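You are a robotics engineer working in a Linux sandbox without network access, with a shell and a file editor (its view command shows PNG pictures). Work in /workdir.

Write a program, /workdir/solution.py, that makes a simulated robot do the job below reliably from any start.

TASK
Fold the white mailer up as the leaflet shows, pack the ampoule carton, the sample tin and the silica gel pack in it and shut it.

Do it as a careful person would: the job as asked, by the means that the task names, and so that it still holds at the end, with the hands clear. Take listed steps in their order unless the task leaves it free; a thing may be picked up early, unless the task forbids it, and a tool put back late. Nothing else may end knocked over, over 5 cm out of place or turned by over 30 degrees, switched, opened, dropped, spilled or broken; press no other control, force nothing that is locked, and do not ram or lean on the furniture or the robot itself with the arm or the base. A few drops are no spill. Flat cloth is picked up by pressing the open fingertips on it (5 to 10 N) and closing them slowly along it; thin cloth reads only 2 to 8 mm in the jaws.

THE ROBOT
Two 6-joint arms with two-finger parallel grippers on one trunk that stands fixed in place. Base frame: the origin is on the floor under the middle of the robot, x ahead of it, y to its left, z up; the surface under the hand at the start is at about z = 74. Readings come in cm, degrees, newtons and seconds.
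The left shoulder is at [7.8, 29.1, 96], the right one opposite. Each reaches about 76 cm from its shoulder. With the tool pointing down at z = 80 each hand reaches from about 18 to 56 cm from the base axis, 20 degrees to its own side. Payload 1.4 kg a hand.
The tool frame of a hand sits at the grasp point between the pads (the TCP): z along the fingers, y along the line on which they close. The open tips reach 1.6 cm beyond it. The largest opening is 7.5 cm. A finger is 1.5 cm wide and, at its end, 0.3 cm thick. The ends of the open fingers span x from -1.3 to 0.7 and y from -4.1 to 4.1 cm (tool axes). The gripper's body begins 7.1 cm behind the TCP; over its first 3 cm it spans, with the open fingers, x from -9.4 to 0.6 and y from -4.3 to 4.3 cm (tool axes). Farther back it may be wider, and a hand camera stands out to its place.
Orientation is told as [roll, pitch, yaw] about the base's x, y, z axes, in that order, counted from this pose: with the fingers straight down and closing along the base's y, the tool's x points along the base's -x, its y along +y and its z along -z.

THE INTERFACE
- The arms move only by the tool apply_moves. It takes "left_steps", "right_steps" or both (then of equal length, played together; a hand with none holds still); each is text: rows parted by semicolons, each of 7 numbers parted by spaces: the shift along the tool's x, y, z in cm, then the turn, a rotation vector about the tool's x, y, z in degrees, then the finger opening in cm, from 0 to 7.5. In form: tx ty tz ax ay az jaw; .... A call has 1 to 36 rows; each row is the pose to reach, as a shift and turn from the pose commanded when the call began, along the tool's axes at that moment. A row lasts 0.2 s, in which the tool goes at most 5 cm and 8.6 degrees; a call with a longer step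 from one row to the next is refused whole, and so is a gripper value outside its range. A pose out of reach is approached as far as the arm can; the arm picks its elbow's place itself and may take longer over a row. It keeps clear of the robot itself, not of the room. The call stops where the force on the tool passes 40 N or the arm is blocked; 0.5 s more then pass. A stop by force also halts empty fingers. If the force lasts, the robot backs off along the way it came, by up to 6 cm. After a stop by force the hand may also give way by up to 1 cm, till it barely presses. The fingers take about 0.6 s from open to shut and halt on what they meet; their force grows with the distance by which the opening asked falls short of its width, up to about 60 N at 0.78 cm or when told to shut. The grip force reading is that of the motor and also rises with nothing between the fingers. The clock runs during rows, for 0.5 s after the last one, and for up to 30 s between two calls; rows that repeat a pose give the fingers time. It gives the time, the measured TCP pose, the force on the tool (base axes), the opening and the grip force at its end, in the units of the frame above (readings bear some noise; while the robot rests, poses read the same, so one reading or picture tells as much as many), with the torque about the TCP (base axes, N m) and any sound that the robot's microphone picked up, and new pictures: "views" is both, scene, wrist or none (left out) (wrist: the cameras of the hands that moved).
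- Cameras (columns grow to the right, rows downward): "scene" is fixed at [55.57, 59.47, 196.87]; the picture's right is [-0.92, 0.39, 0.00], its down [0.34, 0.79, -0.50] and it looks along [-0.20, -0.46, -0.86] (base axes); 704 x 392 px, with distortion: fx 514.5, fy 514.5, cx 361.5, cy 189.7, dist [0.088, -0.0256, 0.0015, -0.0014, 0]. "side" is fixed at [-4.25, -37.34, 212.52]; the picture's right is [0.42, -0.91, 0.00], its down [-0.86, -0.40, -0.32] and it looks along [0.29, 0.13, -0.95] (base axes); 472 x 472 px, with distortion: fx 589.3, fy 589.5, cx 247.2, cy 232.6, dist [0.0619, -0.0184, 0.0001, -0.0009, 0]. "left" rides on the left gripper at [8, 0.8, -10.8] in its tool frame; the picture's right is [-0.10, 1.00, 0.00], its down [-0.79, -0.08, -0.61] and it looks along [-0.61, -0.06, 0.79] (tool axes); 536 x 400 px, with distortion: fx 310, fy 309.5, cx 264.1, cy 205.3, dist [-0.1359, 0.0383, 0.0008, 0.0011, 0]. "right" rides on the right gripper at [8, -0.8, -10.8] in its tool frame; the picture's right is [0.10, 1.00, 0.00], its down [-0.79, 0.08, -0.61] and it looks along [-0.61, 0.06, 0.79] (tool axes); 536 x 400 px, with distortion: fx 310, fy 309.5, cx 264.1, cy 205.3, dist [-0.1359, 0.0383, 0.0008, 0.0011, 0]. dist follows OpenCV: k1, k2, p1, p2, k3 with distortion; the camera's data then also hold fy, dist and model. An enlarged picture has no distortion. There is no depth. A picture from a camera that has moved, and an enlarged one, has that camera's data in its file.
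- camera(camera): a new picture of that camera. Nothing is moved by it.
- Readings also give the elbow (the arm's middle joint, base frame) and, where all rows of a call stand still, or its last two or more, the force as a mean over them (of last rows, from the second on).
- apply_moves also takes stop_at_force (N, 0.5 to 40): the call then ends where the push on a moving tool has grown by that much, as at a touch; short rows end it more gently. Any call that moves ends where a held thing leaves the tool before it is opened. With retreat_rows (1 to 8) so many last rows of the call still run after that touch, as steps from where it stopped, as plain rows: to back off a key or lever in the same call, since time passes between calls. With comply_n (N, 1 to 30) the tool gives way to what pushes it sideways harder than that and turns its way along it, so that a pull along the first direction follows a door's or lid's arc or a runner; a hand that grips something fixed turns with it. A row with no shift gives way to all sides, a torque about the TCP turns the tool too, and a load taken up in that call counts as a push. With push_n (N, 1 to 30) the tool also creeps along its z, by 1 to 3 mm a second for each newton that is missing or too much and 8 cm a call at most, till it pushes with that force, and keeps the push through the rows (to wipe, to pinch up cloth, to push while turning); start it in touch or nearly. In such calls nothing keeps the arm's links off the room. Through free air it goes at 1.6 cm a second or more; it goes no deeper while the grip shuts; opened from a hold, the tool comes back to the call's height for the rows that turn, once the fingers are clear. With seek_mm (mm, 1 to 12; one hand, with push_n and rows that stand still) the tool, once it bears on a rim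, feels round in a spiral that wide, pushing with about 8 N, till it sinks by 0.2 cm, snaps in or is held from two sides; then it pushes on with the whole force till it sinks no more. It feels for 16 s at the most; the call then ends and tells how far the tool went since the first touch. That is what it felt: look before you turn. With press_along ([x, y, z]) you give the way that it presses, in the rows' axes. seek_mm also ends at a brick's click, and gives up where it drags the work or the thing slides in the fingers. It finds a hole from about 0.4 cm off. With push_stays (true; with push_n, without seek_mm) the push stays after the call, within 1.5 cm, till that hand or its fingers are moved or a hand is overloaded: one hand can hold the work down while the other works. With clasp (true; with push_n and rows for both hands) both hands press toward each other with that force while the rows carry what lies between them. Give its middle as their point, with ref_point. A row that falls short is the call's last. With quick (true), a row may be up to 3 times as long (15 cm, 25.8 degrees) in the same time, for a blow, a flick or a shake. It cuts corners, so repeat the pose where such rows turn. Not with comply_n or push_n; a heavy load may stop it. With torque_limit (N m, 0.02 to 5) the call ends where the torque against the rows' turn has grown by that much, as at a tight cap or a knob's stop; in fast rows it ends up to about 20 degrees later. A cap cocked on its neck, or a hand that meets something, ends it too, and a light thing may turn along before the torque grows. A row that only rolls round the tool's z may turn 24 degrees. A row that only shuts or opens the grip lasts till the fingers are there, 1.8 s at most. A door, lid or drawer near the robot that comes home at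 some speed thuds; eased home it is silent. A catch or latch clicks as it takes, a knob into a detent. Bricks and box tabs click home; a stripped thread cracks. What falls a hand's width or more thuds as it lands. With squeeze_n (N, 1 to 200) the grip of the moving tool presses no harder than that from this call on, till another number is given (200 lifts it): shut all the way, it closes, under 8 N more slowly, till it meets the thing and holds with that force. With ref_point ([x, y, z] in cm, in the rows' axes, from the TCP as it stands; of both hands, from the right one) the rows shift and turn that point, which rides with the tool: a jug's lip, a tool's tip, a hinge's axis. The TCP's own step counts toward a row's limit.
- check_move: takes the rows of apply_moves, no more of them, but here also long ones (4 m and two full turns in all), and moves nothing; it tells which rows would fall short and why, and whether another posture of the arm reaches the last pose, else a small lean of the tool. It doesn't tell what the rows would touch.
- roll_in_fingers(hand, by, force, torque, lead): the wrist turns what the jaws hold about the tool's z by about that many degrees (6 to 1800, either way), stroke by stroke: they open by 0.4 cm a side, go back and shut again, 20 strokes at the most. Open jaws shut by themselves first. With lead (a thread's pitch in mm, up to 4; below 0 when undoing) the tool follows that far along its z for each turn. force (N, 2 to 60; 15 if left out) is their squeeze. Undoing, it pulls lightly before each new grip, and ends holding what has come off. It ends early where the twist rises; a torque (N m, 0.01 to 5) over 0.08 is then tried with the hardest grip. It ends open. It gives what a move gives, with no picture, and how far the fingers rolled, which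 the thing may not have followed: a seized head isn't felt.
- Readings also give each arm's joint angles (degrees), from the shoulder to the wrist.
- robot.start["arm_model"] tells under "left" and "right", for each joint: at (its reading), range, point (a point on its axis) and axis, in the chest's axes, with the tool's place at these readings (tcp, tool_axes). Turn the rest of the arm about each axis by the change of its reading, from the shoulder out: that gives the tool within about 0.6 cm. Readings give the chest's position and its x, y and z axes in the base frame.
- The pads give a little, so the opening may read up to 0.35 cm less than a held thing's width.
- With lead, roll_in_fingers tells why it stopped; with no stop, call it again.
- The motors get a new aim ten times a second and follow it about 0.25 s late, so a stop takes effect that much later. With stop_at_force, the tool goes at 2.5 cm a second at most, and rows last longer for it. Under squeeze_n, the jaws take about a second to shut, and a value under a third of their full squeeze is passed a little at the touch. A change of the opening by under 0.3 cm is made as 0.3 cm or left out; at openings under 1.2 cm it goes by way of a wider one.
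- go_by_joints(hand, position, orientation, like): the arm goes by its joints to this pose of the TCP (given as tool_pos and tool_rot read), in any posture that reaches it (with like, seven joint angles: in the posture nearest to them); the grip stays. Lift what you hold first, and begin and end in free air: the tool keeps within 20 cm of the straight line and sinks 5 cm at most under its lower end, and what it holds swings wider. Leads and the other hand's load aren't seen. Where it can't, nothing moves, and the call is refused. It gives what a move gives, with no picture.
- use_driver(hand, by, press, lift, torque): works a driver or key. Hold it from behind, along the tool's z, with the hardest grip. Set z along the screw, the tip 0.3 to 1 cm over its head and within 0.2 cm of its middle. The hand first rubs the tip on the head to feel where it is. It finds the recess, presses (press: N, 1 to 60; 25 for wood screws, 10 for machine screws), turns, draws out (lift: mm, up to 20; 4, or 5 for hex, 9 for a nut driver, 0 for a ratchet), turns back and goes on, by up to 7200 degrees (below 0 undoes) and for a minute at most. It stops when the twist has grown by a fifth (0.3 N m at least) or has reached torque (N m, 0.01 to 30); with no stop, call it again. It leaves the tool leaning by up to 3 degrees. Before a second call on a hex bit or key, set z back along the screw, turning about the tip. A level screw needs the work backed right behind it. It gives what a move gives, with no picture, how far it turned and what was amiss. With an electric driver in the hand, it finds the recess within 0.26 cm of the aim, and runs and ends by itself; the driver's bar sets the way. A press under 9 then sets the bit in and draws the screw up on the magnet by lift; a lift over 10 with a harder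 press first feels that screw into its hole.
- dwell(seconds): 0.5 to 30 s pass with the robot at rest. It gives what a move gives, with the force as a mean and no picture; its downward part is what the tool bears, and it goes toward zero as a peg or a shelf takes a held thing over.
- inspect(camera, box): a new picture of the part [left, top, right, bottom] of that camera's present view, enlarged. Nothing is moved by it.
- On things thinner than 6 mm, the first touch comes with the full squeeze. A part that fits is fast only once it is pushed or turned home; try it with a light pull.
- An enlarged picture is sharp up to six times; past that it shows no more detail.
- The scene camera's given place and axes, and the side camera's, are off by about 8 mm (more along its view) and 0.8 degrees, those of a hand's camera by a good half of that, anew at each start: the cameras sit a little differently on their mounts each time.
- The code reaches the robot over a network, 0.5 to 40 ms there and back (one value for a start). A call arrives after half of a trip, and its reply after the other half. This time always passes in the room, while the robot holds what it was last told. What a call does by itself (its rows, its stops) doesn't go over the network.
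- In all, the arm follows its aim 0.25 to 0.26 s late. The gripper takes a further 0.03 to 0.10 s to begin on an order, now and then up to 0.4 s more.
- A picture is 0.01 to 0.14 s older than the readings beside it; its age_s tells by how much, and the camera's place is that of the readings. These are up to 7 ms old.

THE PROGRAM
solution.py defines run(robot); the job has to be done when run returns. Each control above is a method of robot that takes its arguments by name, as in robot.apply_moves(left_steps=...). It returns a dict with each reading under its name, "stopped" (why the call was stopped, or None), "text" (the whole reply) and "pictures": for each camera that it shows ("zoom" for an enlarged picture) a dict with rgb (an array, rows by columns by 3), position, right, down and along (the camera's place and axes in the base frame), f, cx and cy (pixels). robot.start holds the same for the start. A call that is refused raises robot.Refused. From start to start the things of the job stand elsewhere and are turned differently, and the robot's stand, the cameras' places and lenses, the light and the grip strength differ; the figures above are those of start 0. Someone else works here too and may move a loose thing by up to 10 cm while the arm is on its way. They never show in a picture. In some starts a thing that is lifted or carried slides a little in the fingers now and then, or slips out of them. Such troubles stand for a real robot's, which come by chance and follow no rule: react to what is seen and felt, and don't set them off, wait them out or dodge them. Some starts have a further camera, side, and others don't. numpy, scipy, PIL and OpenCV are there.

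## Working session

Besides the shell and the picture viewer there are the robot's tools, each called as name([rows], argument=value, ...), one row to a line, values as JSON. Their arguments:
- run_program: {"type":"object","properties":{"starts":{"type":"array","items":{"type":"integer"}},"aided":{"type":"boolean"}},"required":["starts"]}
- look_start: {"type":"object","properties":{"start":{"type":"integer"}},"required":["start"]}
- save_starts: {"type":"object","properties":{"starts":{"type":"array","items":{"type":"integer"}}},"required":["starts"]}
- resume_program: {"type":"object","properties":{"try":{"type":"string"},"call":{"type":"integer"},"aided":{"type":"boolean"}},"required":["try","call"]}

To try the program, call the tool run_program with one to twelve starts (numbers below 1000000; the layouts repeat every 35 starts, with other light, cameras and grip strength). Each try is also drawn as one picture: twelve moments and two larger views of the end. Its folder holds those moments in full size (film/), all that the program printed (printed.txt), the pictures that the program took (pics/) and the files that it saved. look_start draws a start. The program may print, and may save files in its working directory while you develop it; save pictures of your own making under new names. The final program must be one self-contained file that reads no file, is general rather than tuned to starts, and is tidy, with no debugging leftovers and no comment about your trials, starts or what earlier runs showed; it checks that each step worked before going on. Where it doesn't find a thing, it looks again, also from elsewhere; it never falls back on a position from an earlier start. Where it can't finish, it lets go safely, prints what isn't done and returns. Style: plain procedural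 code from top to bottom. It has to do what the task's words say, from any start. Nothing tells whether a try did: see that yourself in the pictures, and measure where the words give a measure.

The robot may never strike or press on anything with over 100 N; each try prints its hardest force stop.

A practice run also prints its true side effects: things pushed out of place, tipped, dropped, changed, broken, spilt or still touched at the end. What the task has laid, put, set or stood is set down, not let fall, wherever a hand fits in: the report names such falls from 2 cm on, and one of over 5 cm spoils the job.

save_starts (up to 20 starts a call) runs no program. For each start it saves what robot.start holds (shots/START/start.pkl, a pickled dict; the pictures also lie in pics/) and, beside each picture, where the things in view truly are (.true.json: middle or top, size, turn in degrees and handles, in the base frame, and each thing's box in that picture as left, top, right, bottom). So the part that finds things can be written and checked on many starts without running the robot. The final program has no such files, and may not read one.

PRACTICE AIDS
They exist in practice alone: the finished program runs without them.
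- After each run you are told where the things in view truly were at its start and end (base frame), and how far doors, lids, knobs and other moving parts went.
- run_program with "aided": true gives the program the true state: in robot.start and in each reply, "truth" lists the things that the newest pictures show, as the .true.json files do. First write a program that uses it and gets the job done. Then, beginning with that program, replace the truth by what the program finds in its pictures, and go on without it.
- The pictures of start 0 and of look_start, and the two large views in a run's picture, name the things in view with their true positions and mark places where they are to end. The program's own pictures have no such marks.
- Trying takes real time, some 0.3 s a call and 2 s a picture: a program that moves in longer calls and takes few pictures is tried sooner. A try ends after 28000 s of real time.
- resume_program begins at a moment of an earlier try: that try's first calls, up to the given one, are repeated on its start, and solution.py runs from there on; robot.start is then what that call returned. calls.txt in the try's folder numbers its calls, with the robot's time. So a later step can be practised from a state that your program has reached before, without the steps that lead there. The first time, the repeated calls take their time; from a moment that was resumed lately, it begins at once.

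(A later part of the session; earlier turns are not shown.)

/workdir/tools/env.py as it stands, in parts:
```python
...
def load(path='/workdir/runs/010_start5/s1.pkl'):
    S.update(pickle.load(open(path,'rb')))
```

```bash
cd /workdir && cat src/vision.py src/calib.py src/touch.py
```

```text
# ---------------------------------------------------------------- pictures
def camera_axes(picture):
    return np.column_stack([picture["right"], picture["down"], picture["along"]])


def shot_of(name, picture):
    """A picture together with what is needed to work out later where its camera truly was."""
    shot = dict(name=name, rgb=picture["rgb"], f=np.array([picture["f"], picture.get("fy", picture["f"])]),
                middle=np.array([picture["cx"], picture["cy"]]), dist=np.array(picture.get("dist", np.zeros(5))),
                given=(np.array(picture["position"]), Rotation.from_matrix(camera_axes(picture)).as_matrix()))
    if name in HANDS:
        shot.update(q=read_joints(name), jaw=S["reply"][name + "_width"])
        shot["torques"] = weight_torques(name, shot["q"])
        p, rot = chain(name, shot["q"])[:2]
        shot["mount"] = (rot.T @ (shot["given"][0] - p), rot.T @ shot["given"][1])
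    shot["pose"] = camera_pose(shot)
    return shot


def camera_pose(shot, error=None):
    name = shot["name"]
    if name in HANDS:
        error = S["error"][name] if error is None else error
        p, rot = true_chain(name, shot["q"], error, shot["torques"])[:2]
        return p + rot @ (shot["mount"][0] + error[18:21]), rot @ from_vector(error[21:24]) @ shot["mount"][1]
    error = S["error"].get(name, np.zeros(6)) if error is None else error
    return shot["given"][0] + error[:3], from_vector(error[3:]) @ shot["given"][1]


def look(name, box=None):
    if box is None:
        return shot_of(name, S["robot"].camera(camera=name)["pictures"][name])
    return shot_of(name, S["robot"].inspect(camera=name, box=[int(v) for v in box])["pictures"]["zoom"])


def project(shot, points, pose=None):
    """Pixels of points, and whether they are in the picture."""
    p, rot = shot["pose"] if pose is None else pose
    local = (points - p) @ rot
    xy = local[..., :2] / np.maximum(local[..., 2:], 1e-3)
    x, y = xy[..., 0], xy[..., 1]
    r = np.minimum(x * x + y * y, 3.0)
    k1, k2, p1, p2, k3 = shot["dist"]
    gain = 1 + r * (k1 + r * (k2 + r * k3))
    pixels = np.stack([x * gain + 2 * p1 * x * y + p2 * (r + 2 * x * x),
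                       y * gain + 2 * p2 * x * y + p1 * (r + 2 * y * y)], -1) * shot["f"] + shot["middle"]
    height, width = shot["rgb"].shape[:2]
    inside = ((r < 2.0) & (local[..., 2] > 1) & (pixels[..., 0] > 2) & (pixels[..., 0] < width - 3)
              & (pixels[..., 1] > 2) & (pixels[..., 1] < height - 3))
    return pixels, inside


def nudged(pose, change):
    return pose[0] + change[:3], from_vector(change[3:6]) @ pose[1]


def sample(image, pixels):
    return map_coordinates(image, [pixels[..., 1], pixels[..., 0]], order=1, mode="nearest")


def fingertips_in(shot):
    """Pixels of the two open fingertips in a hand's own picture, or None where they don't stand out."""
    grey = cv2.GaussianBlur(shot["rgb"].max(2).astype(np.float32), (0, 0), 0.7)
    found = []
    for side in (-1, 1):
        corner = np.array([0.52, side * (shot["jaw"] / 2 + 0.17), 1.6])
        u, v = project(shot, corner, shot["mount"])[0].astype(int)
        patch = cv2.resize(grey[v - 35:v + 50, u - 40:u + 40], None, fx=4, fy=4, interpolation=cv2.INTER_LINEAR)
        dark, light = np.percentile(patch, 4), np.percentile(patch, 55)
        _, labels, stats, _ = cv2.connectedComponentsWithStats((patch < (dark + light) / 2).astype(np.uint8))
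        low = np.bincount(labels[-1], minlength=2)[1:]
        if light < 1.8 * dark + 15 or low.max() == 0:
            return None
        rows, columns = np.nonzero(labels == 1 + low.argmax())
        top = rows.min()
        if top < 4 or (rows == top + 24).sum() > 70:
            return None
        found.append([u - 40 + (columns[rows <= top + 10].mean() - 1.5) / 4, v - 35 + (top - 1.0) / 4])
    return np.array(found)
# ---------------------------------------------------------------- the flat blank as a calibration target
def on_blank(x, y):
    return any(cv2.pointPolygonTest(np.array(panel[3], np.float32), (float(x), float(y)), False) >= 0
               for panel in PANELS.values())


def make_outline():
    """Points on the flat blank's rim and slots, with the direction that leads off the card."""
    points, outward = [], []
    for panel in PANELS.values():
        corners = np.array(panel[3])
        for a, b in zip(corners, np.roll(corners, -1, 0)):
            count = max(1, int(np.linalg.norm(b - a) / 0.5))
            normal = unit([b[1] - a[1], a[0] - b[0]])
            for p in a + np.outer((np.arange(count) + 0.5) / count, b - a):
                by_tab = abs(p[0]) > 22.8 and 1.9 < abs(p[1]) < 4.4
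                for n in (normal, -normal):
                    if not (by_tab or on_blank(*(p + 0.1 * n)) or on_blank(*(p + 0.8 * n))):
                        points.append([*p, CARD])
                        outward.append([*n, 0])
    for sx in (1, -1):
        for sy in (1, -1):
            for y in (2.3, 2.8, 3.4, 4.0):
                points += [[8.75 * sx + 0.24 * e, sy * y, CARD] for e in (1, -1)]
                outward += [[-e, 0, 0] for e in (1, -1)]
            points += [[8.75 * sx, sy * y, CARD] for y in (1.9, 4.4)]
            outward += [[0, sy * e, 0] for e in (1, -1)]
    return np.array(points), np.array(outward, float)


OUTLINE, OUTWARD = make_outline()


def box_frame(place=None):
    """Origin and axes of the mailer that lies at place = (x, y, heading)."""
    x, y, heading = S["box"] if place is None else place
    return np.array([x, y, TABLE]), turn(Z, heading)


def sight_blank(shot, radii):
    """Fit the camera's pose to the flat blank's outline. Adds the pose in the blank's frame to the shot."""
    image = cv2.GaussianBlur(shot["rgb"].astype(np.float32), (0, 0), 0.7)
    origin, axes = box_frame()
    start = (axes.T @ (shot["pose"][0] - origin), axes.T @ shot["pose"][1])
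    bright = np.percentile(image[..., 0], 80)
    change = np.zeros(6)
    for radius in radii:
        pose = nudged(start, change)
        pixels, inside = project(shot, OUTLINE, pose)
        along = unit(project(shot, OUTLINE + 0.01 * cross(OUTWARD, Z), pose)[0] - pixels + 1e-9)
        normal = project(shot, OUTLINE + 0.01 * OUTWARD, pose)[0] - pixels + 1e-9
        normal = unit(normal - along * (normal * along).sum(1, keepdims=True) + 1e-12)
        offsets = np.arange(-radius - 2, radius + 2.1, 0.5)
        lines = pixels[:, None] + offsets[None, :, None] * normal[:, None]
        blue, red = sample(image[..., 2], lines), sample(image[..., 0], lines)
        drop = (blue[:, 2:-6] - blue[:, 6:-2]) * (red[:, 8:] > 0.45 * bright) * (blue[:, :-8] > 0.68 * red[:, :-8])
        offsets = offsets[4:-4]
        best = np.clip((drop * (1 - 0.5 * (offsets / radius) ** 2)).argmax(1), 1, len(offsets) - 2)
        a, b, c = (drop[np.arange(len(best)), best + k] for k in (-1, 0, 1))
        found = offsets[best] + 0.5 * np.clip(0.5 * (a - c) / np.minimum(a - 2 * b + c, -1e-6), -1, 1)
        use = inside & (b > 0.08 * bright)
        if use.sum() < 40:
            return False
        jac = np.column_stack([((project(shot, OUTLINE, nudged(start, change + 1e-3 * e))[0] - pixels) * normal).sum(1)
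                               for e in np.eye(6)])[use] / 1e-3
        prior = np.diag(1 / np.array([1, 1, 1, 3.5, 3.5, 3.5]) ** 2) * (radius / 6) ** 2 * (9 if radius > 10 else 1)
        step = np.zeros(6)
        for _ in range(6):
            weight = 1 / (1 + ((found[use] - jac @ step) / (radius / 6)) ** 2)
            step = np.linalg.solve(jac.T @ (jac * weight[:, None]) + prior, jac.T @ (weight * found[use]) - prior @ change)
        change = change + step
    good = np.abs(found[use] - jac @ step) < 1
    if good.sum() < 50 or good.mean() < 0.7:
        return False
    spread = np.linalg.inv(jac[good].T @ jac[good] / 1.5 ** 2 + 1e-6 * np.eye(6))
    spread += np.diag(np.array([0.05, 0.05, 0.04, 0.1, 0.1, 0.1]) ** 2)
    shot.update(sighted=nudged(start, change), weight=np.linalg.cholesky(np.linalg.inv(spread)).T, lay=len(S["lays"]) - 1)
    return True


def calibrate():
    """Find the arms' and cameras' errors and the places where the blank lay from all sightings of it."""
    shots = S["sightings"]
    names = [*HANDS, "scene"]
    mean = np.r_[ERROR_MEAN, ERROR_MEAN, np.zeros(6)]
    spread = np.r_[ERROR_SPREAD, ERROR_SPREAD, 0.8, 0.8, 1.0, 0.7, 0.7, 0.7]
    parts = dict(zip(names, (slice(0, 24), slice(24, 48), slice(48, 54))))

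    def shot_misfit(shot, values):
        error = values[parts[shot["name"]]]
        origin, axes = box_frame(values[54 + 3 * shot["lay"]:57 + 3 * shot["lay"]])
        p, rot = camera_pose(shot, error)
        off = np.r_[axes.T @ (p - origin) - shot["sighted"][0], to_vector(axes.T @ rot @ shot["sighted"][1].T)]
        misfit = shot["weight"] @ off
        if shot.get("tips") is not None:
            mount = (shot["mount"][0] + error[18:21], from_vector(error[21:24]) @ shot["mount"][1])
            corners = np.array([[0.52, side * (shot["jaw"] / 2 + 0.17), 1.6] for side in (-1, 1)])
            misfit = np.r_[misfit, (project(shot, corners, mount)[0] - shot["tips"]).ravel() / 1.5]
        return misfit

    values = np.r_[S["error"]["left"], S["error"]["right"], S["error"].get("scene", np.zeros(6)), np.ravel(S["lays"])]
    prior = np.diag(np.r_[1 / spread ** 2, np.full(len(values) - 54, 1e-4)])
    centre = np.r_[mean, values[54:]]
    for count in range(6):
        normal, gradient = prior.copy(), prior @ (values - centre)
        for shot in shots:
            misfit = shot_misfit(shot, values)
            used = [*range(54)[parts[shot["name"]]], *range(54 + 3 * shot["lay"], 57 + 3 * shot["lay"])]
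            jac = np.zeros((len(misfit), len(values)))
            for i in used:
                jac[:, i] = (shot_misfit(shot, values + 1e-4 * (np.arange(len(values)) == i)) - misfit) / 1e-4
            shot["misfit"] = np.sqrt(np.mean(misfit ** 2))
            weight = 1 / (1 + (shot["misfit"] / 2.5) ** 2) if count > 1 else 1
            normal += weight * jac.T @ jac
            gradient += weight * jac.T @ misfit
        values = values - np.linalg.solve(normal, gradient)
    S["error"] = {name: values[parts[name]] for name in names}
    S["lays"] = list(values[54:].reshape(-1, 3))
    S["box"] = S["lays"][-1].copy()
# ---------------------------------------------------------------- touching the mailer
def W(x, y, z):
    """A point of the mailer's frame in the base frame."""
    origin, axes = box_frame()
    return origin + axes @ np.array([x, y, z], float)


def V(x, y, z):
    """A direction of the mailer's frame in the base frame."""
    return box_frame()[1] @ np.array([x, y, z], float)


def B(p):
    """A point of the base frame in the mailer's frame."""
    origin, axes = box_frame()
    return (p - origin) @ axes


def att(heading, lean=0, bank=0, side=1):
    """Tool axes relative to the mailer; side = -1 gives the mirror image.

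    The hand's broad side points along heading, it leans away from that side and banks to the right of it."""
    if side < 0:
        heading, bank = 180 - heading, -bank
    return turn(Z, S["box"][2] + heading) @ turn(X, bank) @ turn(Y, -lean) @ DOWN


def keyed(knots, attitudes, side=1):
    """An attitude that changes smoothly with an angle."""
    return lambda t: att(*[np.interp(t, knots, column) for column in zip(*attitudes)], side)


def normal(name, angles):
    return box_frame()[1] @ panel_frames(angles)[name][0][:, 2]


def tip_corners(rot, jaw):
    return np.array([[x, s * (jaw / 2 + y), 0] for x in (-0.67, 0.67) for s in (1, -1) for y in (0, 0.3)]) @ rot.T


def contact(name, angles, x, y, rot, jaw=0, face=-1, finger=0):
    """Where the hand must be for a fingertip to touch this point of a panel's outer (-1) or inner (1) face."""
    n = normal(name, angles) * face
    corners, off = tip_corners(rot, jaw), 0
    if finger:
        off = -rot[:, 1] * finger * jaw / 2
        corners = corners[(corners @ rot[:, 1]) * finger > 0] + off
    return W(*on_panel(name, angles, x, y, face * CARD / 2)) + off - n * (corners @ n).min()


def against(name, angles, x, y, rot, jaw=0, face=-1):
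    """Like contact, but the panel's edge may also rest on the side of a finger."""
    back = np.arange(0, 6.8, 0.15)[:, None]
    wide = 0.67 - np.linspace(0, 1, 6) * (1.35 + 0.9 * back)
    thick = jaw / 2 + np.interp(back, [0, 2.5, 6.7], [0.3, 0.8, 2.7]) + 0 * wide
    skin = np.vstack([np.c_[wide.ravel(), s * thick.ravel(), -(back + 0 * wide).ravel()] for s in (1, -1)])
    axes = box_frame()[1] @ panel_frames(angles)[name][0]
    local = skin @ rot.T @ axes + [x, y, 0]
    outline = np.array(PANELS[name][3], np.float32)
    over = np.array([cv2.pointPolygonTest(outline, (float(a), float(b)), False) >= 0 for a, b in local[:, :2]])
    return W(*on_panel(name, angles, x, y, face * CARD / 2)) - face * axes[:, 2] * (face * local[over, 2]).min()


def force(hand):
    return np.array(S["reply"][hand + "_contact_force"])


def hold(hand, x, y, rot, newtons=20, jaw=0, above=4):
    """Come down on the card and pin it to the table."""
    p = W(x, y, CARD + 0.03) - Z * tip_corners(rot, jaw)[:, 2].min() * (jaw > 0)
    move({hand: [(p + above * Z, rot, jaw), (p + 1.2 * Z, rot, jaw)]}, step=2)
    push = -5 * Z
    move({hand: [(p, rot, jaw), (p, rot, jaw, push)]}, step=0.3)
    for wanted in (0.65 * newtons, newtons):
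        push = push - (wanted * Z - force(hand)) * (0.6, 0.6, 1)
        move({hand: [(p, rot, jaw, push)]}, step=0.3)


def let_up(hand, height=4):
    p, rot, jaw, _ = meant_pose(hand)
    clear = p - 0.8 * rot[:, 2]
    move({hand: [(p, rot, jaw), (clear, rot, jaw), (clear + height * Z, rot, jaw)]}, step=1.5)
```

```bash
cd /workdir && cat exp/common.py
```

```text
import pickle, time
np.set_printoptions(precision=2, suppress=True, linewidth=160)
def truth(reply=None):
    return {t['name'].replace('white mailer ',''):t for t in (reply or S['reply']).get('truth',[])}
def true_box(T):
    m=T['white mailer'];c=np.array(m['centre']);a0=m['yaw'];es=[0];ws=[20]
    for k,t in T.items():
        if 'outer wall' in k:
            d=np.array(t['pivot'])-c; sg=1 if 'right' in k else -1
            es.append(wrap(np.degrees(np.arctan2(sg*d[1],sg*d[0]))-a0));ws.append(d@d)
    return np.r_[c[:2],a0+np.average(es,weights=ws)]
def report(tag,cam=None):
    r=S['robot'].camera(camera=cam) if cam else S['reply']
    T=truth(r); m=T.get('white mailer',{})
    print('#',tag,'t',S['reply']['time'],m.get('centre'),m.get('yaw'),m.get('tilt'),{k:round(t['now']) for k,t in T.items() if abs(t.get('now',0))>0.6})
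    return T
def extra():
    for l in S['reply']['text'].split('\n'):
        if not l.startswith(('left_','right_','time','chest','head','left joints','right joints')): print('   >>',l)
def save_state(name):
    pickle.dump({k:v for k,v in S.items() if k not in('robot','sightings','reply')},open(name+'.pkl','wb'))
def quick_calibration():
    S['box']=true_box(truth());S['lays']=[S['box'].copy()];S['sightings']=[]
    c=np.r_[S['box'][:2],TABLE]
    for hand,s in (('left',1),('right',-1)):
        other=HANDS[s>0]
        swing(other,[26,-s*28,92],from_rpy([0,0,0]))
        for k,(roll,pitch,yaw,z) in enumerate([(0,0,-30,88),(20,-10,-70,82),(-20,-30,-40,80),(-10,15,-80,84),(10,10,10,81),(15,-25,20,84)]):
            R=from_rpy([s*roll,pitch,s*yaw]);d=R@np.array([-.35,0,.93]);cam=R@np.array([8,0,-12.4])
            p=c-cam-d*(74-z-cam[2])/d[2];p[2]=z;p[0]=max(p[0],26)
            try: swing(hand,p,R,7.5,views='wrist')
            except Trouble as e: print(e);continue
            sh=shot_of(hand,S['reply']['pictures'][hand]);sh['tips']=fingertips_in(sh)
            ok=sight_blank(sh,[40,40,30,20,20,12,8,5,3,3,3])
            if ok:S['sightings'].append(sh)
            else: print('not sighted',hand,k)
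    swing('right',[26,-28,92],from_rpy([0,0,0]))
    sh=look('scene')
    if sight_blank(sh,[12,12,8,5,3,3]):S['sightings'].append(sh)
    b=S['box'].copy();calibrate()
    print('true',b,'fit',S['box'],np.array([s['misfit'] for s in S['sightings']]),[s.get('tips') is not None for s in S['sightings']])
    for k,v in S['error'].items():print(k,v)
def angs(*names):
    T=truth(); m=T.get('white mailer',{})
    return [T[n]['now'] if n in T else None for n in names],m.get('centre'),m.get('yaw'),m.get('tilt')
def resync(hand):
    p,r=read_pose(hand);S['reply']=S['robot'].go_by_joints(hand=hand,position=[float(v) for v in p],orientation=[float(v) for v in to_rpy(r)]);S['aim'][hand]=(p,r);S['meant'].pop(hand,None)
def rebox(cam='side'):
    T=truth(S['robot'].camera(camera=cam));S['box']=true_box(T)+S.get('boxoff',0);return S['box']
def drag(goal,N=5,span=10.5):
    b=S['box'];da=wrap(goal[2]-b[2]);c0=np.r_[b[:2],TABLE+.28];c1=np.r_[goal[:2],TABLE+.28]
    R={h:from_rpy([0,-12,-s*20]) for h,s in(('left',1),('right',-1))}
    def at(t,dz): return {h:(c0+t*(c1-c0)+turn(Z,da*(t-.5))@Y*s*span+dz*Z,R[h],0) for h,s in(('left',1),('right',-1))}
    def go(L,**k): return move({h:[p[h] for p in L] for h in HANDS},**k)
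    go([at(0,8),at(0,.8)]);go([at(0,-.1)],step=.3)
    p0={h:tip_pose(h)[0] for h in HANDS}
    go([at(t,-.1) for t in np.r_[0,0,np.linspace(0,1,7),1,1]],step=.7,push_n=N,press_along=[float(v) for v in S['aim']['left'][1].T@-Z])
    p1={h:tip_pose(h)[0] for h in HANDS};F=[S['reply'][h+'_contact_force'] for h in HANDS]
    go([at(1,4)])
    for h in HANDS:resync(h)
    ang=lambda p:np.degrees(np.arctan2(*(p['left']-p['right'])[1::-1]))
    b=b.copy();rebox()
    print('drag want',goal-b,'got',S['box']-b,'tips',(p1['left']+p1['right']-p0['left']-p0['right'])[:2]/2,ang(p1)-ang(p0),F)
def zoom(tag,c=(0,2,4),r=20,cams=('scene','side')):
    ims=[]
    for cam in cams:
        key='cam_'+cam
        if key not in S: S[key]=look(cam)
        sh=S[key];P=W(*c);u=project(sh,P)[0];k=r*sh['f'][0]/np.linalg.norm(P-sh['pose'][0])
        h,w=sh['rgb'].shape[:2]
        rep=S['robot'].inspect(camera=cam,box=[int(max(0,u[0]-k)),int(max(0,u[1]-k)),int(min(w,u[0]+k)),int(min(h,u[1]+k))])
        im=rep['pictures']['zoom']['rgb'];ims.append(cv2.resize(im,(int(500*im.shape[1]/im.shape[0]),500),interpolation=cv2.INTER_AREA))
    cv2.imwrite('z_%s.png'%tag,np.hstack(ims)[...,::-1])
def see_box(hand):
    from scipy.optimize import least_squares
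    sh=look(hand)
    if not sight_blank(sh,[30,20,12,8,5,3,3]): print('no sight');return
    u,ins=project(sh,OUTLINE,sh['sighted']);P=OUTLINE[ins]
    f=lambda b:(project(sh,P@box_frame(b)[1].T+box_frame(b)[0])[0]-u[ins]).ravel()
    r=least_squares(f,S['box']);print('seen',hand,r.x,'rms',np.sqrt(np.mean(r.fun**2)));return r.x
def show(tag,*names):
    a=angs(*names);print('  ',tag,*[x for h in HANDS for x in(h[0],B(tip_pose(h)[0]).round(1),(np.array(S['reply'][h+'_contact_force'])@box_frame()[1]).round().astype(int))],*['-' if v is None else round(v) for v in a[0]],'|',*(a[1] or [])[:2],a[2],a[3] or '')
def guarded(f):
    def run(robot):
        restore(robot);S['strict']=True
        try: f()
        except Trouble as e:
            import traceback;print([(x.name,x.lineno) for x in traceback.extract_tb(e.__traceback__)],e);show('end');report('end','side');zoom('end',(0,0,4),22)
    return run
def mark(name): save_state(name);print('saved',name,'t',S['reply']['time'])
def peek(hand,tag,c,r):
    sh=look(hand);P=W(*c);u=project(sh,P)[0];k=r*sh['f'][0]/np.linalg.norm(P-sh['pose'][0]);h,w=sh['rgb'].shape[:2]
    rep=S['robot'].inspect(camera=hand,box=[int(max(0,u[0]-k)),int(max(0,u[1]-k)),int(min(w,u[0]+k)),int(min(h,u[1]+k))])
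    cv2.imwrite('z_%s.png'%tag,rep['pictures']['zoom']['rgb'][...,::-1])
```

```bash
cd /workdir && cat exp/mech.py
```

```text
def edge_lift(hand,e,n,r,R,jaw=3,over=3.4,counter=6,upto=70,first=34,gap=.35):
    other=HANDS[hand=='left'];hp,hR,hj,hF=meant_pose(other)
    C=tip_corners(R,jaw);low=C[C[:,2]<C[:,2].min()+.3];p=W(*e,0)-Z*C[:,2].min()-n*(low@n).max()
    def at(a,o,dz=0):
        a=np.radians(a);return (p+(r-r*np.cos(a)+o)*n+(r*np.sin(a)+dz)*Z,R,jaw)
    held=lambda c:(hp,hR,hj,hF-c*n)
    move({hand:[at(0,-gap,3),at(0,-gap,.8)]})
    move({hand:[at(0,-gap,-.25)]},step=.3);p=p+(tip_pose(hand)[0]-p)[2]*Z
    move({hand:[at(0,-gap,-.05),at(0,over,.02*over)],other:[held(0),held(counter)]},step=.4)
    move({hand:[at(0,over,.02*over+.9)]},step=.12)
    move({hand:[at(a,over,.1) for a in np.linspace(15,first,4)]},step=.35)
    move({hand:[at(first,-2.2),at(0,-1,1)],other:[held(0)]},step=1.2)
    move({hand:[at(0,-1,.1)]},step=.3);report('set','side')
    move({hand:[at(0,2,.15),at(15,2.2,-.2),at(30,2,-.6),at(45,1.4,-1)],other:[held(3)]},step=.5)
    move({hand:[at(a,.9,-1.3) for a in np.linspace(55,upto,3)],other:[held(0)]},step=.7)
def lift_wing():
    move({'left':[(W(-14,8,6),att(90,20,-12),3)],'right':[(W(8,12,6),att(118,35,0),0)]})
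    hold('right',1,17.5,att(118,35,0),22);rebox()
    edge_lift('left',(-13.88,19.2),V(1,0,0),5.67,att(90,20,-14))
    p,R,j,_=meant_pose('left');move({'left':[(p+V(-5,0,0),R,j),(p+V(-7,0,2),R,j)]},step=1);report('wing','side')
    let_up('right')
def under_lid(c,t,l=0):
    R=keyed([0,90,130],[(95,12,-56),(80,0,-50),(80,5,-35)])(t+l)
    return (np.maximum(against('lid',{c:t,'lid':l},-6.6,18.5,R)+V(np.interp(t,[0,20,50],[-2.6,-1.3,0]),0,0),(0,-99,74.9)),R,0)
def crease_front():
    hold('right',0,-9,att(168,22,0),jaw=4.2);rebox()
    R=under_lid('base',0)[1]
    move({'left':[(W(-17,18.5,5),R,0)]});move({'left':[(W(-14,18.5,.7),R,0),(W(-11,18.5,.7),R,0)]},step=1)
    move({'left':[under_lid('base',t) for t in (2,6,12,20)]},step=.7)
    move({'left':[under_lid('base',t) for t in np.linspace(28,60,5)]},step=1.5)
    move({'left':[under_lid('base',t) for t in (50,40,30,20,10,2)]+[(W(-12,18.5,.8),R,0)]},step=2)
    let_up('right',5)
def back_over():
    N=('front wall','back wall','lid','tuck flap','left back ear')
    hold('right',3,-3,att(125,22,-27),22,above=5);rebox()
    move({'left':[under_lid('back',t) for t in (2,6,12,20,30,45)]},step=.8)
    move({'left':[under_lid('back',t) for t in np.linspace(55,110,7)]},step=1.5);show(110,*N)
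    R=att(5,15,-32);M=att(42,8,-36)
    at=lambda t,f,k=0,y=11.3,R=R:(contact('back',{'back':t},-4.5,y,R),R,0,f*normal('back',{'back':t+k}))
    move({'left':[at(111,3,0,14.5,M),at(113,5)]},step=.7);show('slid',*N)
    move({'left':[at(125,6),at(135,9)]},step=.4);show(135,*N)
    for t,f,k in((145,18,5),(151,22,5),(156,26,0),(160,29,0),(162,30,0)):
        move({'left':[at(t,f,k)]*2},step=.3);show(t,*N)
        if np.linalg.norm(force('left'))>33:break
    move({'left':[at(t,f,k) for t,f,k in((152,8,5),(140,5,5),(130,3,0),(115,2,0),(100,0,0),(80,0,0))]},step=.6);show('return',*N)
    p,R,j,_=meant_pose('left');move({'left':[(p+V(-14,2,-1),R,j),(W(-22,0,12),att(45,20,-10),0)]});report('back free','side')
def front_over():
    let_up('right',3)
    hold('right',5.5,2,att(180,25,-4),above=3);rebox()
    N=('front wall','back wall','left front ear')
    A=keyed([17,85,150,170],[(176,14,-17),(174,26,-15),(171,34,-8),(171,32,-4)],-1);x=-4.5
    at=lambda t,f=0,k=0,o=0:(against('front',{'front':t},x,-np.interp(t,[100,140],[11,11.5]),A(t))+V(0,o,0),A(t),0,f*normal('front',{'front':t+k}))
    move({'left':[(W(-12,-11,9),att(4,14,8),0),(W(x,-13.4,3),A(0),0)]});move({'left':[(W(x,-13.2,.5),A(0),0)]},step=1)
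    move({'left':[(W(x,-11.5,.5),A(0),0),(W(x,-10,.6),A(0),0),at(30,0,0,1.8),at(45,0,0,1.5)]},step=.4);show(45,*N)
    move({'left':[at(t,5) for t in(60,75)]},step=.6);show(75,*N)
    move({'left':[at(t,5) for t in(90,105,120,135)]},step=.6);show(135,*N)
    for t,f,k in((145,13,10),(153,17,10),(160,20,5),(162,22,0)):
        move({'left':[at(t,f,k)]*2},step=.3);show(t,*N)
    move({'left':[at(t,f,k) for t,f,k in((152,8,5),(140,5,5),(120,3,0),(100,1,0),(85,0,0),(75,0,0))]},step=.6)
    p,R,j,_=meant_pose('left');move({'left':[(p+V(0,-2.5,0),R,0),(p+V(-3,-3,7),R,0)]});report('front free','side')
EARS={'back ear R':[(0,-45,-2),(30,-4,29),(38,0,33),(48,6,35),(48,14,42)],'back ear L':[(95,4,52),(83,18,47),(74,23,33),(60,23,32),(52,20,35)],
 'front ear R':[(39,11,0),(45,11,5),(130,27,16),(149,39,26),(179,35,17)],'front ear L':[(22,2,12),(52,18,25),(96,36,36),(150,39,23),(180,35,17)]}
EARY={'back ear R':[9.6,8.4,9.3,8.3],'back ear L':[7.8,8.4,9.3,8.3],'front ear R':[9.6,9,9.3,8.3],'front ear L':[9.6,9,9.3,8.3]}
def fold_ear(s,which,ang,upto=160,N=()):
    hand=HANDS[s>0];name='%s ear %s'%(which,'LR'[s>0])
    A=keyed([-45,25,95,128,160],EARS[name],s);t0=ang.get(name,0)
    def at(t,back=0):
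        a={**ang,name:t};y=np.interp(t,[-45,25,95,140],EARY[name])*(-1 if which=='front' else 1)
        return ((against if t<100 else contact)(name,a,13.4*s,y,A(t))-back*normal(name,a),A(t),0)
    p,R,j=at(t0,1.3);way=V(2*s,0,4.5) if which=='front' else -5*R[:,2]
    swing(hand,p+1.7*way+Z,R,0);move({hand:[(p+way,R,0),(p,R,0),at(t0,.3)]},step=1.2)
    move({hand:[at(t) for t in np.linspace(t0,upto-15,13)[1:]]},step=.8);show(name,*N)
    move({hand:[at(upto)]*2},step=.4);show(name,*N)
    move({hand:[at(t) for t in np.linspace(upto,72,6)[1:]]},step=1.2);p,R,j=at(72)
    move({hand:[(p+V(2*s,0,1),R,0),(p+V(7*s,0,7),R,0)]});show('out',*N)
def start_side(s,N=()):
    hand=HANDS[s>0];other=HANDS[s<0];hp,hR,hj,hF=meant_pose(other);n=V(-s,0,0);R=att(90,10,14,s);jaw=3;r=13.6;over=2.6
    C=tip_corners(R,jaw);low=C[C[:,2]<C[:,2].min()+.3];p=W(22.92*s,-.3,0)-Z*C[:,2].min()-n*(low@n).max()
    def at(a,o,dz=0):
        a=np.radians(a);return (p+(r-r*np.cos(a)+o)*n+(r*np.sin(a)+dz)*Z,R,jaw)
    held=lambda c:(hp,hR,hj,hF-c*n)
    move({hand:[at(0,-.4,7),at(0,-.4,.8)]})
    move({hand:[at(0,-.4,-.25)]},step=.3);p=p+(tip_pose(hand)[0]-p)[2]*Z
    move({hand:[at(0,-.4,-.05),at(0,over,.02*over)],other:[held(0),held(4)]},step=.4)
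    move({hand:[at(0,over,.02*over+.9)]},step=.12)
    move({hand:[at(a,over,.1) for a in np.linspace(7,40,5)]},step=.4);show('first',*N)
    move({hand:[at(40,-4.5),at(20,-4,1),at(0,-2.5,3)],other:[held(0)]},step=1.5);report('set','side')
def nudge(s):
    hand=HANDS[s>0];R=att(176,20,-15,s)
    at=lambda t,f=0:(against('front',{'front':t},5*s,-10.5,R),R,0,f*normal('front',{'front':t}))
    p=at(62)[0];swing(hand,p+7*Z,R,0)
    move({hand:[(p,R,0),at(72)]});move({hand:[at(85,2),at(97,5),at(97,5)]},step=.4);show('front','front wall','back wall')
    move({hand:[at(85,1),at(72)]},step=.5);move({hand:[(p+7*Z,R,0)]});show('front','front wall','back wall')
    R=att(0,-45,5) if s>0 else att(85,4,-52)
    at=lambda t,f=0:(contact('back',{'back':t},8*s,9.3,R),R,0,f*normal('back',{'back':t}))
    p=at(55)[0];swing(hand,W(22*s,0,10),att(60,0,20,s),0);swing(hand,p+V(12*s,0,5),R,0)
    move({hand:[(p+V(6*s,0,0),R,0),(p,R,0),at(72)]},step=1.2);move({hand:[at(85,3),at(97,7),at(97,7)]},step=.4);show('back','front wall','back wall','lid')
    move({hand:[at(85,1),at(70)]},step=.5);move({hand:[(p+V(6*s,0,0),R,0),(p+V(12*s,0,5),R,0)]});show('back','front wall','back wall','lid')
def pinching(s,t,jaw=0,up=0):
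    R=turn(V(1,0,0),90-t)@att(180,33,0,s);return (W(*on_panel('front',{'front':t},2.5*s,-9.4-up)),R,jaw)
def tilt_front(s,t):
    hand=HANDS[s>0];p,R,j,F=meant_pose(hand);t0=S['front'];S['front']=t
    move({hand:[(p+pinching(s,t)[0]-pinching(s,t0)[0],turn(V(1,0,0),t0-t)@R,0,F)]},step=.3)
def press(hand,newtons):
    p,R,j,push=meant_pose(hand)
    for wanted in(.6*newtons,newtons):
        push=push-(wanted*Z-force(hand))*(.6,.6,1);move({hand:[(p,R,j,push)]},step=.3)
def pinch_front(s,w):
    hand=HANDS[s>0]
    swing(hand,*pinching(s,w,3.5,7));move({hand:[pinching(s,w,3.5)]},step=1.2);move({hand:[pinching(s,w)]*3});print('grip',S['reply'][hand+'_width'])
    S['front']=w
def raise_side(s,N=(),lean=78):
    hand=HANDS[s>0];w,t,i=(k+'LR'[s>0] for k in('wall ','top ','inner '))
    A=keyed([0,45,90],[(90,8,52),(90,14,50),(90,22,42)],s);R=A(0);other=HANDS[s<0];hp,hR,hj,hF=meant_pose(other)
    swing(hand,W(26*s,-3,7),R,0)
    move({hand:[(W(25.5*s,-3,2),R,0),(W(24.5*s,-3,1),R,0)],other:[(hp,hR,hj),(hp+2.5*Z,hR,hj)]},step=1)
    move({hand:[(W(22*s,-3,1),R,0),(W(21.8*s,-3,2),R,0)]},step=.7);show('under',*N)
    move({hand:[(W(21.6*s,-3,2.6),R,0)],other:[(hp,hR,hj,-5*Z)]},step=.4)
    if lean:tilt_front(-s,lean)
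    press(other,16);b=S['box'].copy();print(rebox()-b);show('down',*N)
    up=lambda a:(contact(w,{w:a},14.7*s,-2,A(a)),A(a),0,np.interp(a,[20,40,90],[2,4,4])*normal(w,{w:a}))
    move({hand:[(W(x*s,-2.5,z),R,0) for x,z in((20.8,4.3),(19.5,5.6),(17.5,5.6))]},step=.7);show('arc',*N)
    move({hand:[(W(15.8*s,-2,3.2),R,0),up(26)]},step=.8);show(26,*N)
    move({hand:[up(35),up(45)]},step=.5);show(45,*N)
    move({hand:[up(60),up(75),up(90)]},step=.5);show(90,*N)
def heard(): return S['reply']['text'].count('click')
def roll_side(s,N=(),first=True):
    hand=HANDS[s>0];other=HANDS[s<0];w,t,i=(k+'LR'[s>0] for k in('wall ','top ','inner '))
    A=keyed([0,45,90,130,180],[(90,22,42),(90,22,40),(90,25,28),(90,28,14),(90,30,2)],s)
    if S['front']!=88: tilt_front(-s,88);show('front',*N)
    def over(f):
        a={w:90,t:min(f,80),i:max(f-80,0)};R=A(f);x=np.interp(f,[0,45,90,120,155],[18.8,18.8,19.3,19.85,22])*s
        jaw=max(0,(np.interp(f,[0,40,75,180],[11.5,11.5,9.6,9.45])-s*on_panel(i,a,x,0,-CARD/2)[0])/abs(R[:,1]@V(1,0,0)))
        return (contact(i,a,x,-.7,R,jaw,finger=s),R,jaw,normal(i,a)*np.interp(f,[0,20,75,120],[4,5,4,0]))
    def say(tag):show('%s w%.2f f%.0f'%(tag,S['reply'][hand+'_width'],S['reply'][hand+'_finger_force']),*N);extra()
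    R=A(0);move({hand:[(contact(i,{w:90,t:10},x*s,-1.3,R),R,0,4*normal(w,{w:90})) for x in(16.6,18.8)]},step=.6)
    S['strict']=False
    move({hand:[over(f) for f in np.linspace(12,75,7)[1:]]},step=.6);say(75)
    move({hand:[over(f) for f in np.linspace(75,120,6)[1:]]},step=.6);say(120)
    if first: unpinch(other);pinch_ear(-s,80,76,N);unpinch(other);say('nudged')
    move({hand:[over(f) for f in np.linspace(120,160,6)[1:]]},step=.6);say(160)
    if not first: unpinch(other)
    R=att(90,30,0,s);at=lambda x,z,j,f=0:(W(x*s,-.7,z),R,j,-f*Z)
    move({hand:[at(8.6,1.4,2.6)]},step=.4);move({hand:[at(8.6,1.4,.8)]*2});say('shut')
    for k in range(4):
        move({hand:[at(8.95,1.5 if k else 1.1,.8,10)]*2},step=.3);say('drag')
        if heard():break
        p=meant_pose(hand)[0];move({hand:[(p,R,2.4)]*2});move({hand:[at(8.95,2.6,2.4)]},step=.6);say('up');move({hand:[at(8.95,2.6,.8)]*2})
    p=meant_pose(hand)[0];move({hand:[(p,R,3)]*2});move({hand:[(p+7.5*Z,R,3)]},step=1.5);say('out');S['strict']=True
def unpinch(hand):
    p,R,j,_=meant_pose(hand);move({hand:[(p,R,j)]});move({hand:[(p,R,3)]*2});move({hand:[(p-8*R[:,2],R,3)]},step=1.5)
def pinch_ear(s,w,e,N=()):
    hand=HANDS[s>0];name='back ear '+'LR'[s>0]
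    def at(t,e,jaw,up=0,f=0):
        R=turn(V(1,0,0),t-90)@att(90,25,0,s);p=W(*on_panel(name,{'back':t,name:e},12.6*s,9.6));return (p-up*R[:,2],R,jaw,-f*Z)
    swing(hand,*at(w,e,3.5,8)[:3]);move({hand:[at(w,e,3.5)]},step=1.2);move({hand:[at(w,e+6,0)]*3});print('grip',S['reply'][hand+'_width'])
    for t,f in((86,1),(91,3)):
        move({hand:[at(t,e+6,0,0,f)]*2},step=.3);show(t,*N);extra()
def tray_grip(s,jaw=0,up=0):
    R=att(180,42,0,s);return (W(4*s,-5.9,4.3+up),R,jaw)
def hold_tray(s,goal=None):
    hand=HANDS[s>0]
    swing(hand,*tray_grip(s,3.5,8));move({hand:[tray_grip(s,3.5)]},step=1.2);move({hand:[tray_grip(s)]*3});print('grip',S['reply'][hand+'_width'])
    if goal is not None:
        b=S['box'].copy();L=[]
        for t in np.linspace(0,1,5):
            S['box']=b+t*(np.array(goal)-b);L.append(tray_grip(s,0,.3))
        move({hand:L+[tray_grip(s)]},step=1)
    press(hand,10);b=S['box'].copy();print(rebox()-b)
def stand_lid(l0=-35,N=()):
    R=att(0,-50,0);at=lambda l:(against('lid',{'back':89,'lid':l},6,18.5,R),R,0)
    p=at(l0-10)[0];swing('right',p+V(12,0,3),R,0)
    move({'right':[(p+V(6,0,0),R,0),(p,R,0)]},step=1.5)
    move({'right':[at(l) for l in np.linspace(l0,8,6)]},step=.8);show('stood',*N)
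    move({'right':[at(-12)]},step=1);show('rest',*N)
    move({'right':[(at(-12)[0]+V(10,0,0),R,0)]})
def wing_pose(s,w,back=0):
    name='wing '+'LR'[s>0];R=att(3,-55,0,s)
    a={'back':90,'lid':np.interp(w,[0,20,80],[0,6,0])*(s>0)-1,name:w};v=np.interp(w,[60,130],[4.2,3.5]);y=np.interp(w,[100,162],[17.8,16.6])
    jaw=max(0,v*np.sin(np.radians(w))+np.interp(w,[0,60,100,125],[0,1.8,1.8,.7])) if w>0 else 0
    if w<=90:p=against(name,a,(8.21+v)*s,y,R)+R[:,1]*s*jaw/2
    else:p=contact(name,a,(8.21+v)*s,y,R,jaw,finger=-s)
    return (p+back*s*R[:,1],R,jaw)
def fold_wing(s,N=()):
    hand=HANDS[s>0];at=lambda w:wing_pose(s,w)
    p,R,_=wing_pose(s,0,1.5);swing(hand,p+V(6*s,0,2),R,0);move({hand:[(p,R,0)]},step=1.5)
    move({hand:[at(w) for w in np.linspace(0,90,7)]},step=.8);show(90,*N)
    move({hand:[at(w) for w in (105,120,135,150,162)]},step=.6);show(150,*N)
    move({hand:[(at(162)[0],R,.3)]*2});show('w%.2f f%.0f'%(S['reply'][hand+'_width'],S['reply'][hand+'_finger_force']),*N)
def leave_wing(s,N=()):
    hand=HANDS[s>0];p,R,j,_=meant_pose(hand)
    move({hand:[(p,R,2)]*2});move({hand:[wing_pose(s,w) for w in(135,115,95,80)]},step=1)
    p,R,j,_=meant_pose(hand);move({hand:[(p+V(7*s,0,3),R,j)]});show('out',*N)
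def astride(l,t,v,wider=0,f=0,lean=25):
    a={'back':90,'lid':l,'tuck':t};tilt=np.interp(l,[12,55],[0,38]);e=turn(X,tilt)@Y;n=panel_frames(a)['lid'][0][:,2]
    R=turn(V(1,0,0),tilt)@att(180,lean,0,-1);m=normal('tuck',a)
    b=B(contact('tuck',a,-1,23.84+v,R,1,finger=-1))-e/2;corner=on_panel('lid',a,0,23.84,-CARD/2)
    jaw=max(0,max((corner-b)@e,(corner-b)@n/(e@n))+wider)
    return (W(*(b+e*jaw/2)),R,jaw,f*m)
def fold_tuck(N=()):
    at=lambda t,f,w=0:astride(f*np.cos(np.radians(t))*.9,t,4.4,w,f,np.interp(t,[30,110],[45,25]))
    p,R,j,_=at(0,0);p=p+V(0,1.5,0);swing('left',p+V(-10,0,-1),R,0);move({'left':[(p+V(-6,0,1),R,0),(p,R,0)]},step=1.5)
    move({'left':[at(0,0),at(12,6),at(30,8)]},step=.6);show(30,*N)
    move({'left':[at(t,8) for t in (45,60)]},step=.6);show(60,*N)
    move({'left':[at(75,8,1),at(90,8,1.5)]},step=.6);show(90,*N)
    move({'left':[at(102,7,1.5),at(112,6,1.2)]},step=.6);show(112,*N)
    move({'left':[astride(0,t,4.2,0,0) for t in(120,132,142,142)]},step=.6);show('V',*N)
def shut_lid(N=()):
    hand='left'
    def say(tag):show('%s w%.2f f%.0f'%(tag,S['reply'][hand+'_width'],S['reply'][hand+'_finger_force']),*N);extra()
    for L in([(10,142,4.2),(22,142,4)],[(35,142,3.8),(48,142,3.6)],[(55,142,3.5),(62,142,3.4)],[(70,142,3.4)],[(71,120,3),(71,100,2.6)]):
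        move({hand:[astride(*k) for k in L]},step=.6);say(L[-1][:2])
    p,R,j,_=meant_pose(hand)
    def at(l,f=0):
        return (contact('lid',{'back':90,'lid':l},0,21.6,R,6,finger=1),R,6,-f*Z)
    move({hand:[at(71)]},step=.5);say('open')
    for l,f in((78,2),(86,4),(91,6),(92,10)):
        move({hand:[at(l,f)]},step=.4);say(l)
    S['strict']=False;move({hand:[at(85),at(70),(at(70)[0]+7*Z,R,6)]},step=1);show('shut',*N)
```

```bash
cd /workdir && ls exp tools tmp | head -150 | tr '\n' ' '; cat exp/l5.py; cat tools/dry.py; cat tmp/d3.py; cat tools/env.py
```

```text
exp: cal.py common.py common_old.py e1.py e2.py e3.py e4.py e5.py e6.py e7.py e8.py f1.py f2.py f3.py g1.py g2.py g3.py g4.py g5.py h1.py h2.py h3.py h4.py h5.py h6.py h7.py h8.py k1.py l1.py l2.py l3.py l4.py l5.py mech.py mech_078.py mech_086.py  tmp: a.png a.txt b.png c.py d1.py d2.py d3.py e1.py e2.py k.py k2.py m.png o.py o1.txt o2.py o2.txt p1.py p2.py r1.py t1.py w1.py  tools: calfit.py calmodel.py cam.py dry.py env.py geo.py kin.py mont.py plan.py shape.py summ.py @guarded
def run():
    N=('lid','tuck flap','right lid wing','left lid wing','front wall','back wall');hand='left';S['strict']=False;rebox()
    def say(tag):show('%s w%.2f f%.0f'%(tag,S['reply'][hand+'_width'],S['reply'][hand+'_finger_force']),*N);extra()
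    move({hand:[astride(3,112,4.2)]},step=.5);move({hand:[astride(3,126,4.2)]*2},step=.5);say('sq')
    for L in([(10,126,4.2),(22,126,4)],[(35,126,3.8),(48,126,3.6)],[(55,126,3.5),(62,126,3.4)],[(69,126,3.2)],[(71,110,2.8),(71,100,2.6)]):
        move({hand:[astride(*k) for k in L]},step=.6);say(L[-1][:2])
    R=turn(V(1,0,0),25)@att(180,25,0,-1)
    def at(l,f=0):
        return (contact('lid',{'back':90,'lid':l},0,21.6,R,6,finger=1),R,6,-f*Z)
    move({hand:[at(71)]},step=.5);say('open')
    for l,f in((78,2),(86,4),(91,6),(92,10)):
        move({hand:[at(l,f)]},step=.4);say(l)
    move({hand:[at(85),at(70),(at(70)[0]+7*Z,R,6)]},step=1);show('shut',*N);S['robot'].dwell(seconds=5)
    report('shut','side');zoom('b',(0,3,8),18);mark('s18')
exec(open('/workdir/tools/plan.py').read())
D={'ang':{},'skip':(),'pose':{},'n':0}
def state(ang,skip=()): D['ang']=dict(ang);D['skip']=skip;D['cl']=cloud(ang,skip=('base',)+tuple(skip));D['all']=cloud(ang)
def put(hand,p,R,j=0): D['pose'][hand]=(p,R,j,np.zeros(3))
def meant_pose(hand): return D['pose'][hand]
def tip_pose(hand): return D['pose'][hand][:2]
def force(hand): return np.array([0,0,18.])
def move(paths,step=2.5,**k):
    import inspect
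    for hand,path in paths.items():
        worst=[];other=D['pose'].get(HANDS[hand=='left'])
        for pose in path:
            pose=(np.asarray(pose[0],float),*pose[1:],np.zeros(3))[:4];last=D['pose'].get(hand,pose)
            v=to_vector(pose[1]@last[1].T);n=int(max(np.linalg.norm(pose[0]-last[0])/1.2,np.linalg.norm(v)/8,0))+1;w=[]
            for t in np.arange(1,n+1)/n:
                w.append(score(hand,last[0]+t*(pose[0]-last[0]),from_vector(t*v)@last[1],last[2]+t*(pose[2]-last[2]),D['cl'],other and other[:3]))
            worst.append(min(w));D['pose'][hand]=pose
        f=inspect.stack()[1]
        bad=[(i,w) for i,w in enumerate(worst) if w[0]<D.get('thr',.3)]
        if bad:print(f.function,f.lineno,hand[0],'/%d'%len(worst),' '.join('%d:%.1f(%s)'%(i,*w) for i,w in bad))
def swing(hand,p,R,jaw=None,**k):
    import inspect
    last=D['pose'].get(hand);jaw=(last[2] if last else 0) if jaw is None else jaw
    if last is not None:
        q0=ik(hand,last[0],last[1])[0];q1,m,_=ik(hand,np.asarray(p,float),R);w=[];other=D['pose'].get(HANDS[hand=='left']);n=int(np.abs(q1-q0).max()/6)+2
        for t in np.arange(1,n+1)/n:
            q=q0+t*(q1-q0);Q[hand]=q;tp,tr=true_chain(hand,q)[:2]
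            w.append((*score(hand,tp+tr@TIP,tr,jaw,D['all'],other and other[:3],slope=9,cap=2),round(t,2)))
            c=D['all'];d=np.linalg.norm(c[0]-tp-tr@TIP,axis=1);w.append((d.min()-2.5,'tip:'+c[1][d.argmin()],round(t,2)))
        f=inspect.stack()[1];b=min(w)
        if b[0]<D.get('thr',.3) or m>.1:print(f.function,f.lineno,hand[0],'SWING %.1f(%s)@%s miss %.1f'%(*b,m))
    put(hand,p,R,jaw)
def show(*a,**k):pass
report=zoom=rebox=extra=mark=show
S['reply']={'left_width':0,'right_width':0}
exec(open('/workdir/tools/dry.py').read())
import sys
S['box']=np.array([float(sys.argv[1]),0,float(sys.argv[2])]);S['reply'].update(left_finger_force=0,right_finger_force=0)
ang={'front':89,'back':89,'lid':0,'wing L':26,**{k+' '+s:90 for k in('front ear','back ear','wall','top','inner') for s in'LR'}}
put('left',*tray_grip(-1));put('right',W(16,9,12),att(0,-50,0))
state(ang,('wing R','lid'));fold_wing(1);ang['wing R']=172
put('left',W(-20,-4,13),tray_grip(-1)[1],3)
state(ang,('wing L','lid'));fold_wing(-1);leave_wing(-1);ang['wing L']=90
state(ang,('tuck',));fold_tuck();ang['tuck']=72
state(ang,('wing R','lid'));leave_wing(1);ang['wing R']=100
state(ang,('lid','tuck','wing R','wing L'));shut_lid()
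print(astride(0,100,4)[1][:,1]@V(0,1,0))
import sys,pickle
sys.path.insert(0,'/workdir')
parts=open('/workdir/src/ORDER').read().split()
exec('\n\n'.join(open(f'/workdir/src/{p}.py').read() for p in parts)+'\n'+open('/workdir/exp/common.py').read()+open('/workdir/exp/mech.py').read())
def load(path='/workdir/runs/010_start5/s1.pkl'):
    S.update(pickle.load(open(path,'rb')))
```

```bash
cd /workdir && cat runs/086_start5/printed.txt | cut -c1-200 | head -40; python3 - <<'E'
import json,glob
for k in range(35):
    T={}
    for f in glob.glob(f'shots/{k}/**/*.true.json',recursive=True):
        for t in json.load(open(f))['things']: T[t['name']]=t
    g=lambda n:[round(v) for v in T[n]['centre'][:2]]+[round(T[n].get('yaw',0))] if n in T else None
    print(k,*[g(n) for n in ('white mailer','ampoule carton','sample tin','silica gel pack')])
E
```

```text
   sq w3.88 f1 l [-0.8  3.1 15.9] [ 0 -2  5] r [16.6  3.6 15.1] [ 0  0 -1] 11 115 104 91 - 91 | 34.8 1.4 -85.0 1
   (22, 126) w3.63 f2 l [-0.7  0.9 14.4] [1 1 2] r [16.6  3.6 15.1] [ 0 -1  0] 29 115 103 91 90 91 | 35.7 1.5 -86.0 
   (48, 126) w3.32 f2 l [-0.7 -1.7 11.8] [1 0 1] r [16.6  3.6 15.1] [-1  0  0] 50 113 103 91 90 91 | 35.9 1.6 -86.0 
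   (62, 126) w3.29 f2 l [-0.7 -2.5  9.9] [-1  0  2] r [16.6  3.6 15.1] [0 1 0] 63 106 103 91 90 - | 36.2 1.5 -86.0 
   (69, 126) w3.29 f0 l [-0.6 -2.6  9. ] [-1  0  2] r [16.6  3.6 15.1] [-1  0  0] 68 104 103 91 90 - | 36.4 1.5 -86.0 
   (71, 100) w3.25 f0 l [-0.6 -4.1  9.1] [1 2 0] r [16.6  3.6 15.1] [ 0  0 -1] 69 104 103 91 90 - | 35.1 1.6 -82.0 
   open w6.01 f0 l [ 0.2 -5.2  9. ] [0 0 1] r [16.6  3.6 15.1] [0 0 1] 67 104 103 91 90 - | 35.0 1.5 -82.0 
   78 w6.04 f1 l [ 0.3 -5.6  7.9] [-2  0  0] r [16.6  3.6 15.1] [0 0 0] 74 102 103 91 90 - | 35.0 1.5 -82.0 
   86 w6.04 f0 l [ 0.  -6.1  6.3] [-1  0  2] r [16.6  3.6 15.1] [-1  0  1] 84 95 103 91 90 - | 34.8 1.7 -82.0 
   91 w6.04 f1 l [-0.1 -6.3  5.4] [1 0 3] r [16.6  3.6 15.1] [ 0 -1  0] 90 90 103 91 89 - | 34.7 1.9 -82.0 
   92 w6.04 f1 l [-0.4 -6.4  5.1] [-3 -3  9] r [16.6  3.6 15.1] [ 0 -1 -1] 91 88 103 91 89 - | 34.5 2.0 -82.0 
   shut l [ 0.2 -5.5 15.7] [-1  0 -1] r [16.6  3.6 15.1] [0 0 0] 91 88 103 91 89 - | 34.5 2.0 -82.0 
# shut t 574.4 [34.5, 2.0, 74.1] -82.0 0 {'lid': 91, 'right wall top': 79, 'front wall': 89, 'tuck flap': 88, 'left wall top': 82, 'right outer wall': 90, 'right back ear': 90, 'right inner wall': 100
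saved s18 t 574.4
0 [38, 0, -152] [35, 28, -133] [56, 26, 60] [29, -34, 155]
1 [36, -10, -78] [47, 23, -1] [60, 26, -101] [54, -26, -64]
2 [42, -16, -97] [41, 29, 174] [34, 12, 120] [50, -42, 112]
3 [41, 3, -106] [59, 25, 49] [37, 25, -91] [53, -32, -75]
4 [31, 14, -98] [34, 43, -104] [55, 39, 9] [44, -21, 21]
5 [36, -1, -77] [27, 27, 8] [35, 38, -43] [28, -31, 17]
6 [33, 6, -159] [25, 27, -23] [52, 26, -148] [27, -30, -104]
7 [30, 10, -104] [55, 27, 107] [40, 42, 130] [34, -25, 64]
8 [43, -9, -71] [59, 24, 74] [45, 20, -27] [44, -43, 162]
9 [36, 11, -101] [67, 21, -53] [45, 41, -179] [34, -19, 119]
10 [47, -12, 138] [44, 25, -15] [53, 16, -66] [51, -43, 45]
11 [40, 8, -119] [26, 27, 30] [43, 33, 59] [31, -31, -13]
12 [28, -7, -107] [42, 31, -13] [53, 16, -75] [28, -47, 58]
13 [56, -2, 132] [35, 20, 37] [49, 30, -175] [41, -38, -25]
14 [40, 5, -103] [32, 34, -79] [48, 35, 150] [46, -20, 163]
15 [39, -7, -108] [37, 24, -46] [49, 22, 163] [42, -35, 13]
16 [31, 2, -105] [38, 42, -137] [29, 34, 52] [27, -42, -128]
17 [36, 10, -84] [23, 37, -123] [34, 43, -160] [31, -20, 106]
18 [45, 11, -44] [34, 35, 19] [24, 40, -129] [39, -31, 120]
19 [40, 6, -89] [29, 36, 7] [58, 27, -166] [38, -22, 93]
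20 [36, -2, 149] [28, 21, 22] [46, 20, -93] [35, -32, 157]
21 [46, 1, 28] [38, 36, -10] [64, 23, 141] [42, -36, -7]
22 [42, -4, -9] [28, 24, -159] [62, 19, 90] [47, -32, 42]
23 [33, 8, -109] [23, 37, 159] [49, 27, -179] [29, -28, -111]
24 [41, 4, -105] [28, 23, 64] [40, 33, 85] [32, -26, -51]
25 [47, -21, 24] [40, 21, -72] [61, 13, -176] [45, -45, -121]
26 [47, 4, 129] [41, 31, 99] [26, 19, -116] [37, -43, 26]
27 [34, 7, -85] [52, 35, 169] [43, 26, -92] [32, -23, -67]
28 [31, 2, -76] [46, 32, 29] [26, 44, 58] [30, -37, -76]
29 [39, -4, -44] [35, 46, -86] [29, 22, -115] [39, -30, -142]
30 [37, 1, -44] [37, 30, 97] [50, 32, -8] [28, -23, 62]
31 [44, 4, -101] [27, 33, -34] [49, 33, 151] [26, -10, -43]
32 [46, 14, -62] [37, 49, -89] [54, 40, 93] [43, -21, 103]
33 [42, -10, -77] [40, 29, 124] [34, 20, -68] [50, -43, 103]
34 [31, -7, -102] [58, 9, 164] [51, 28, -59] [34, -35, 8]
```

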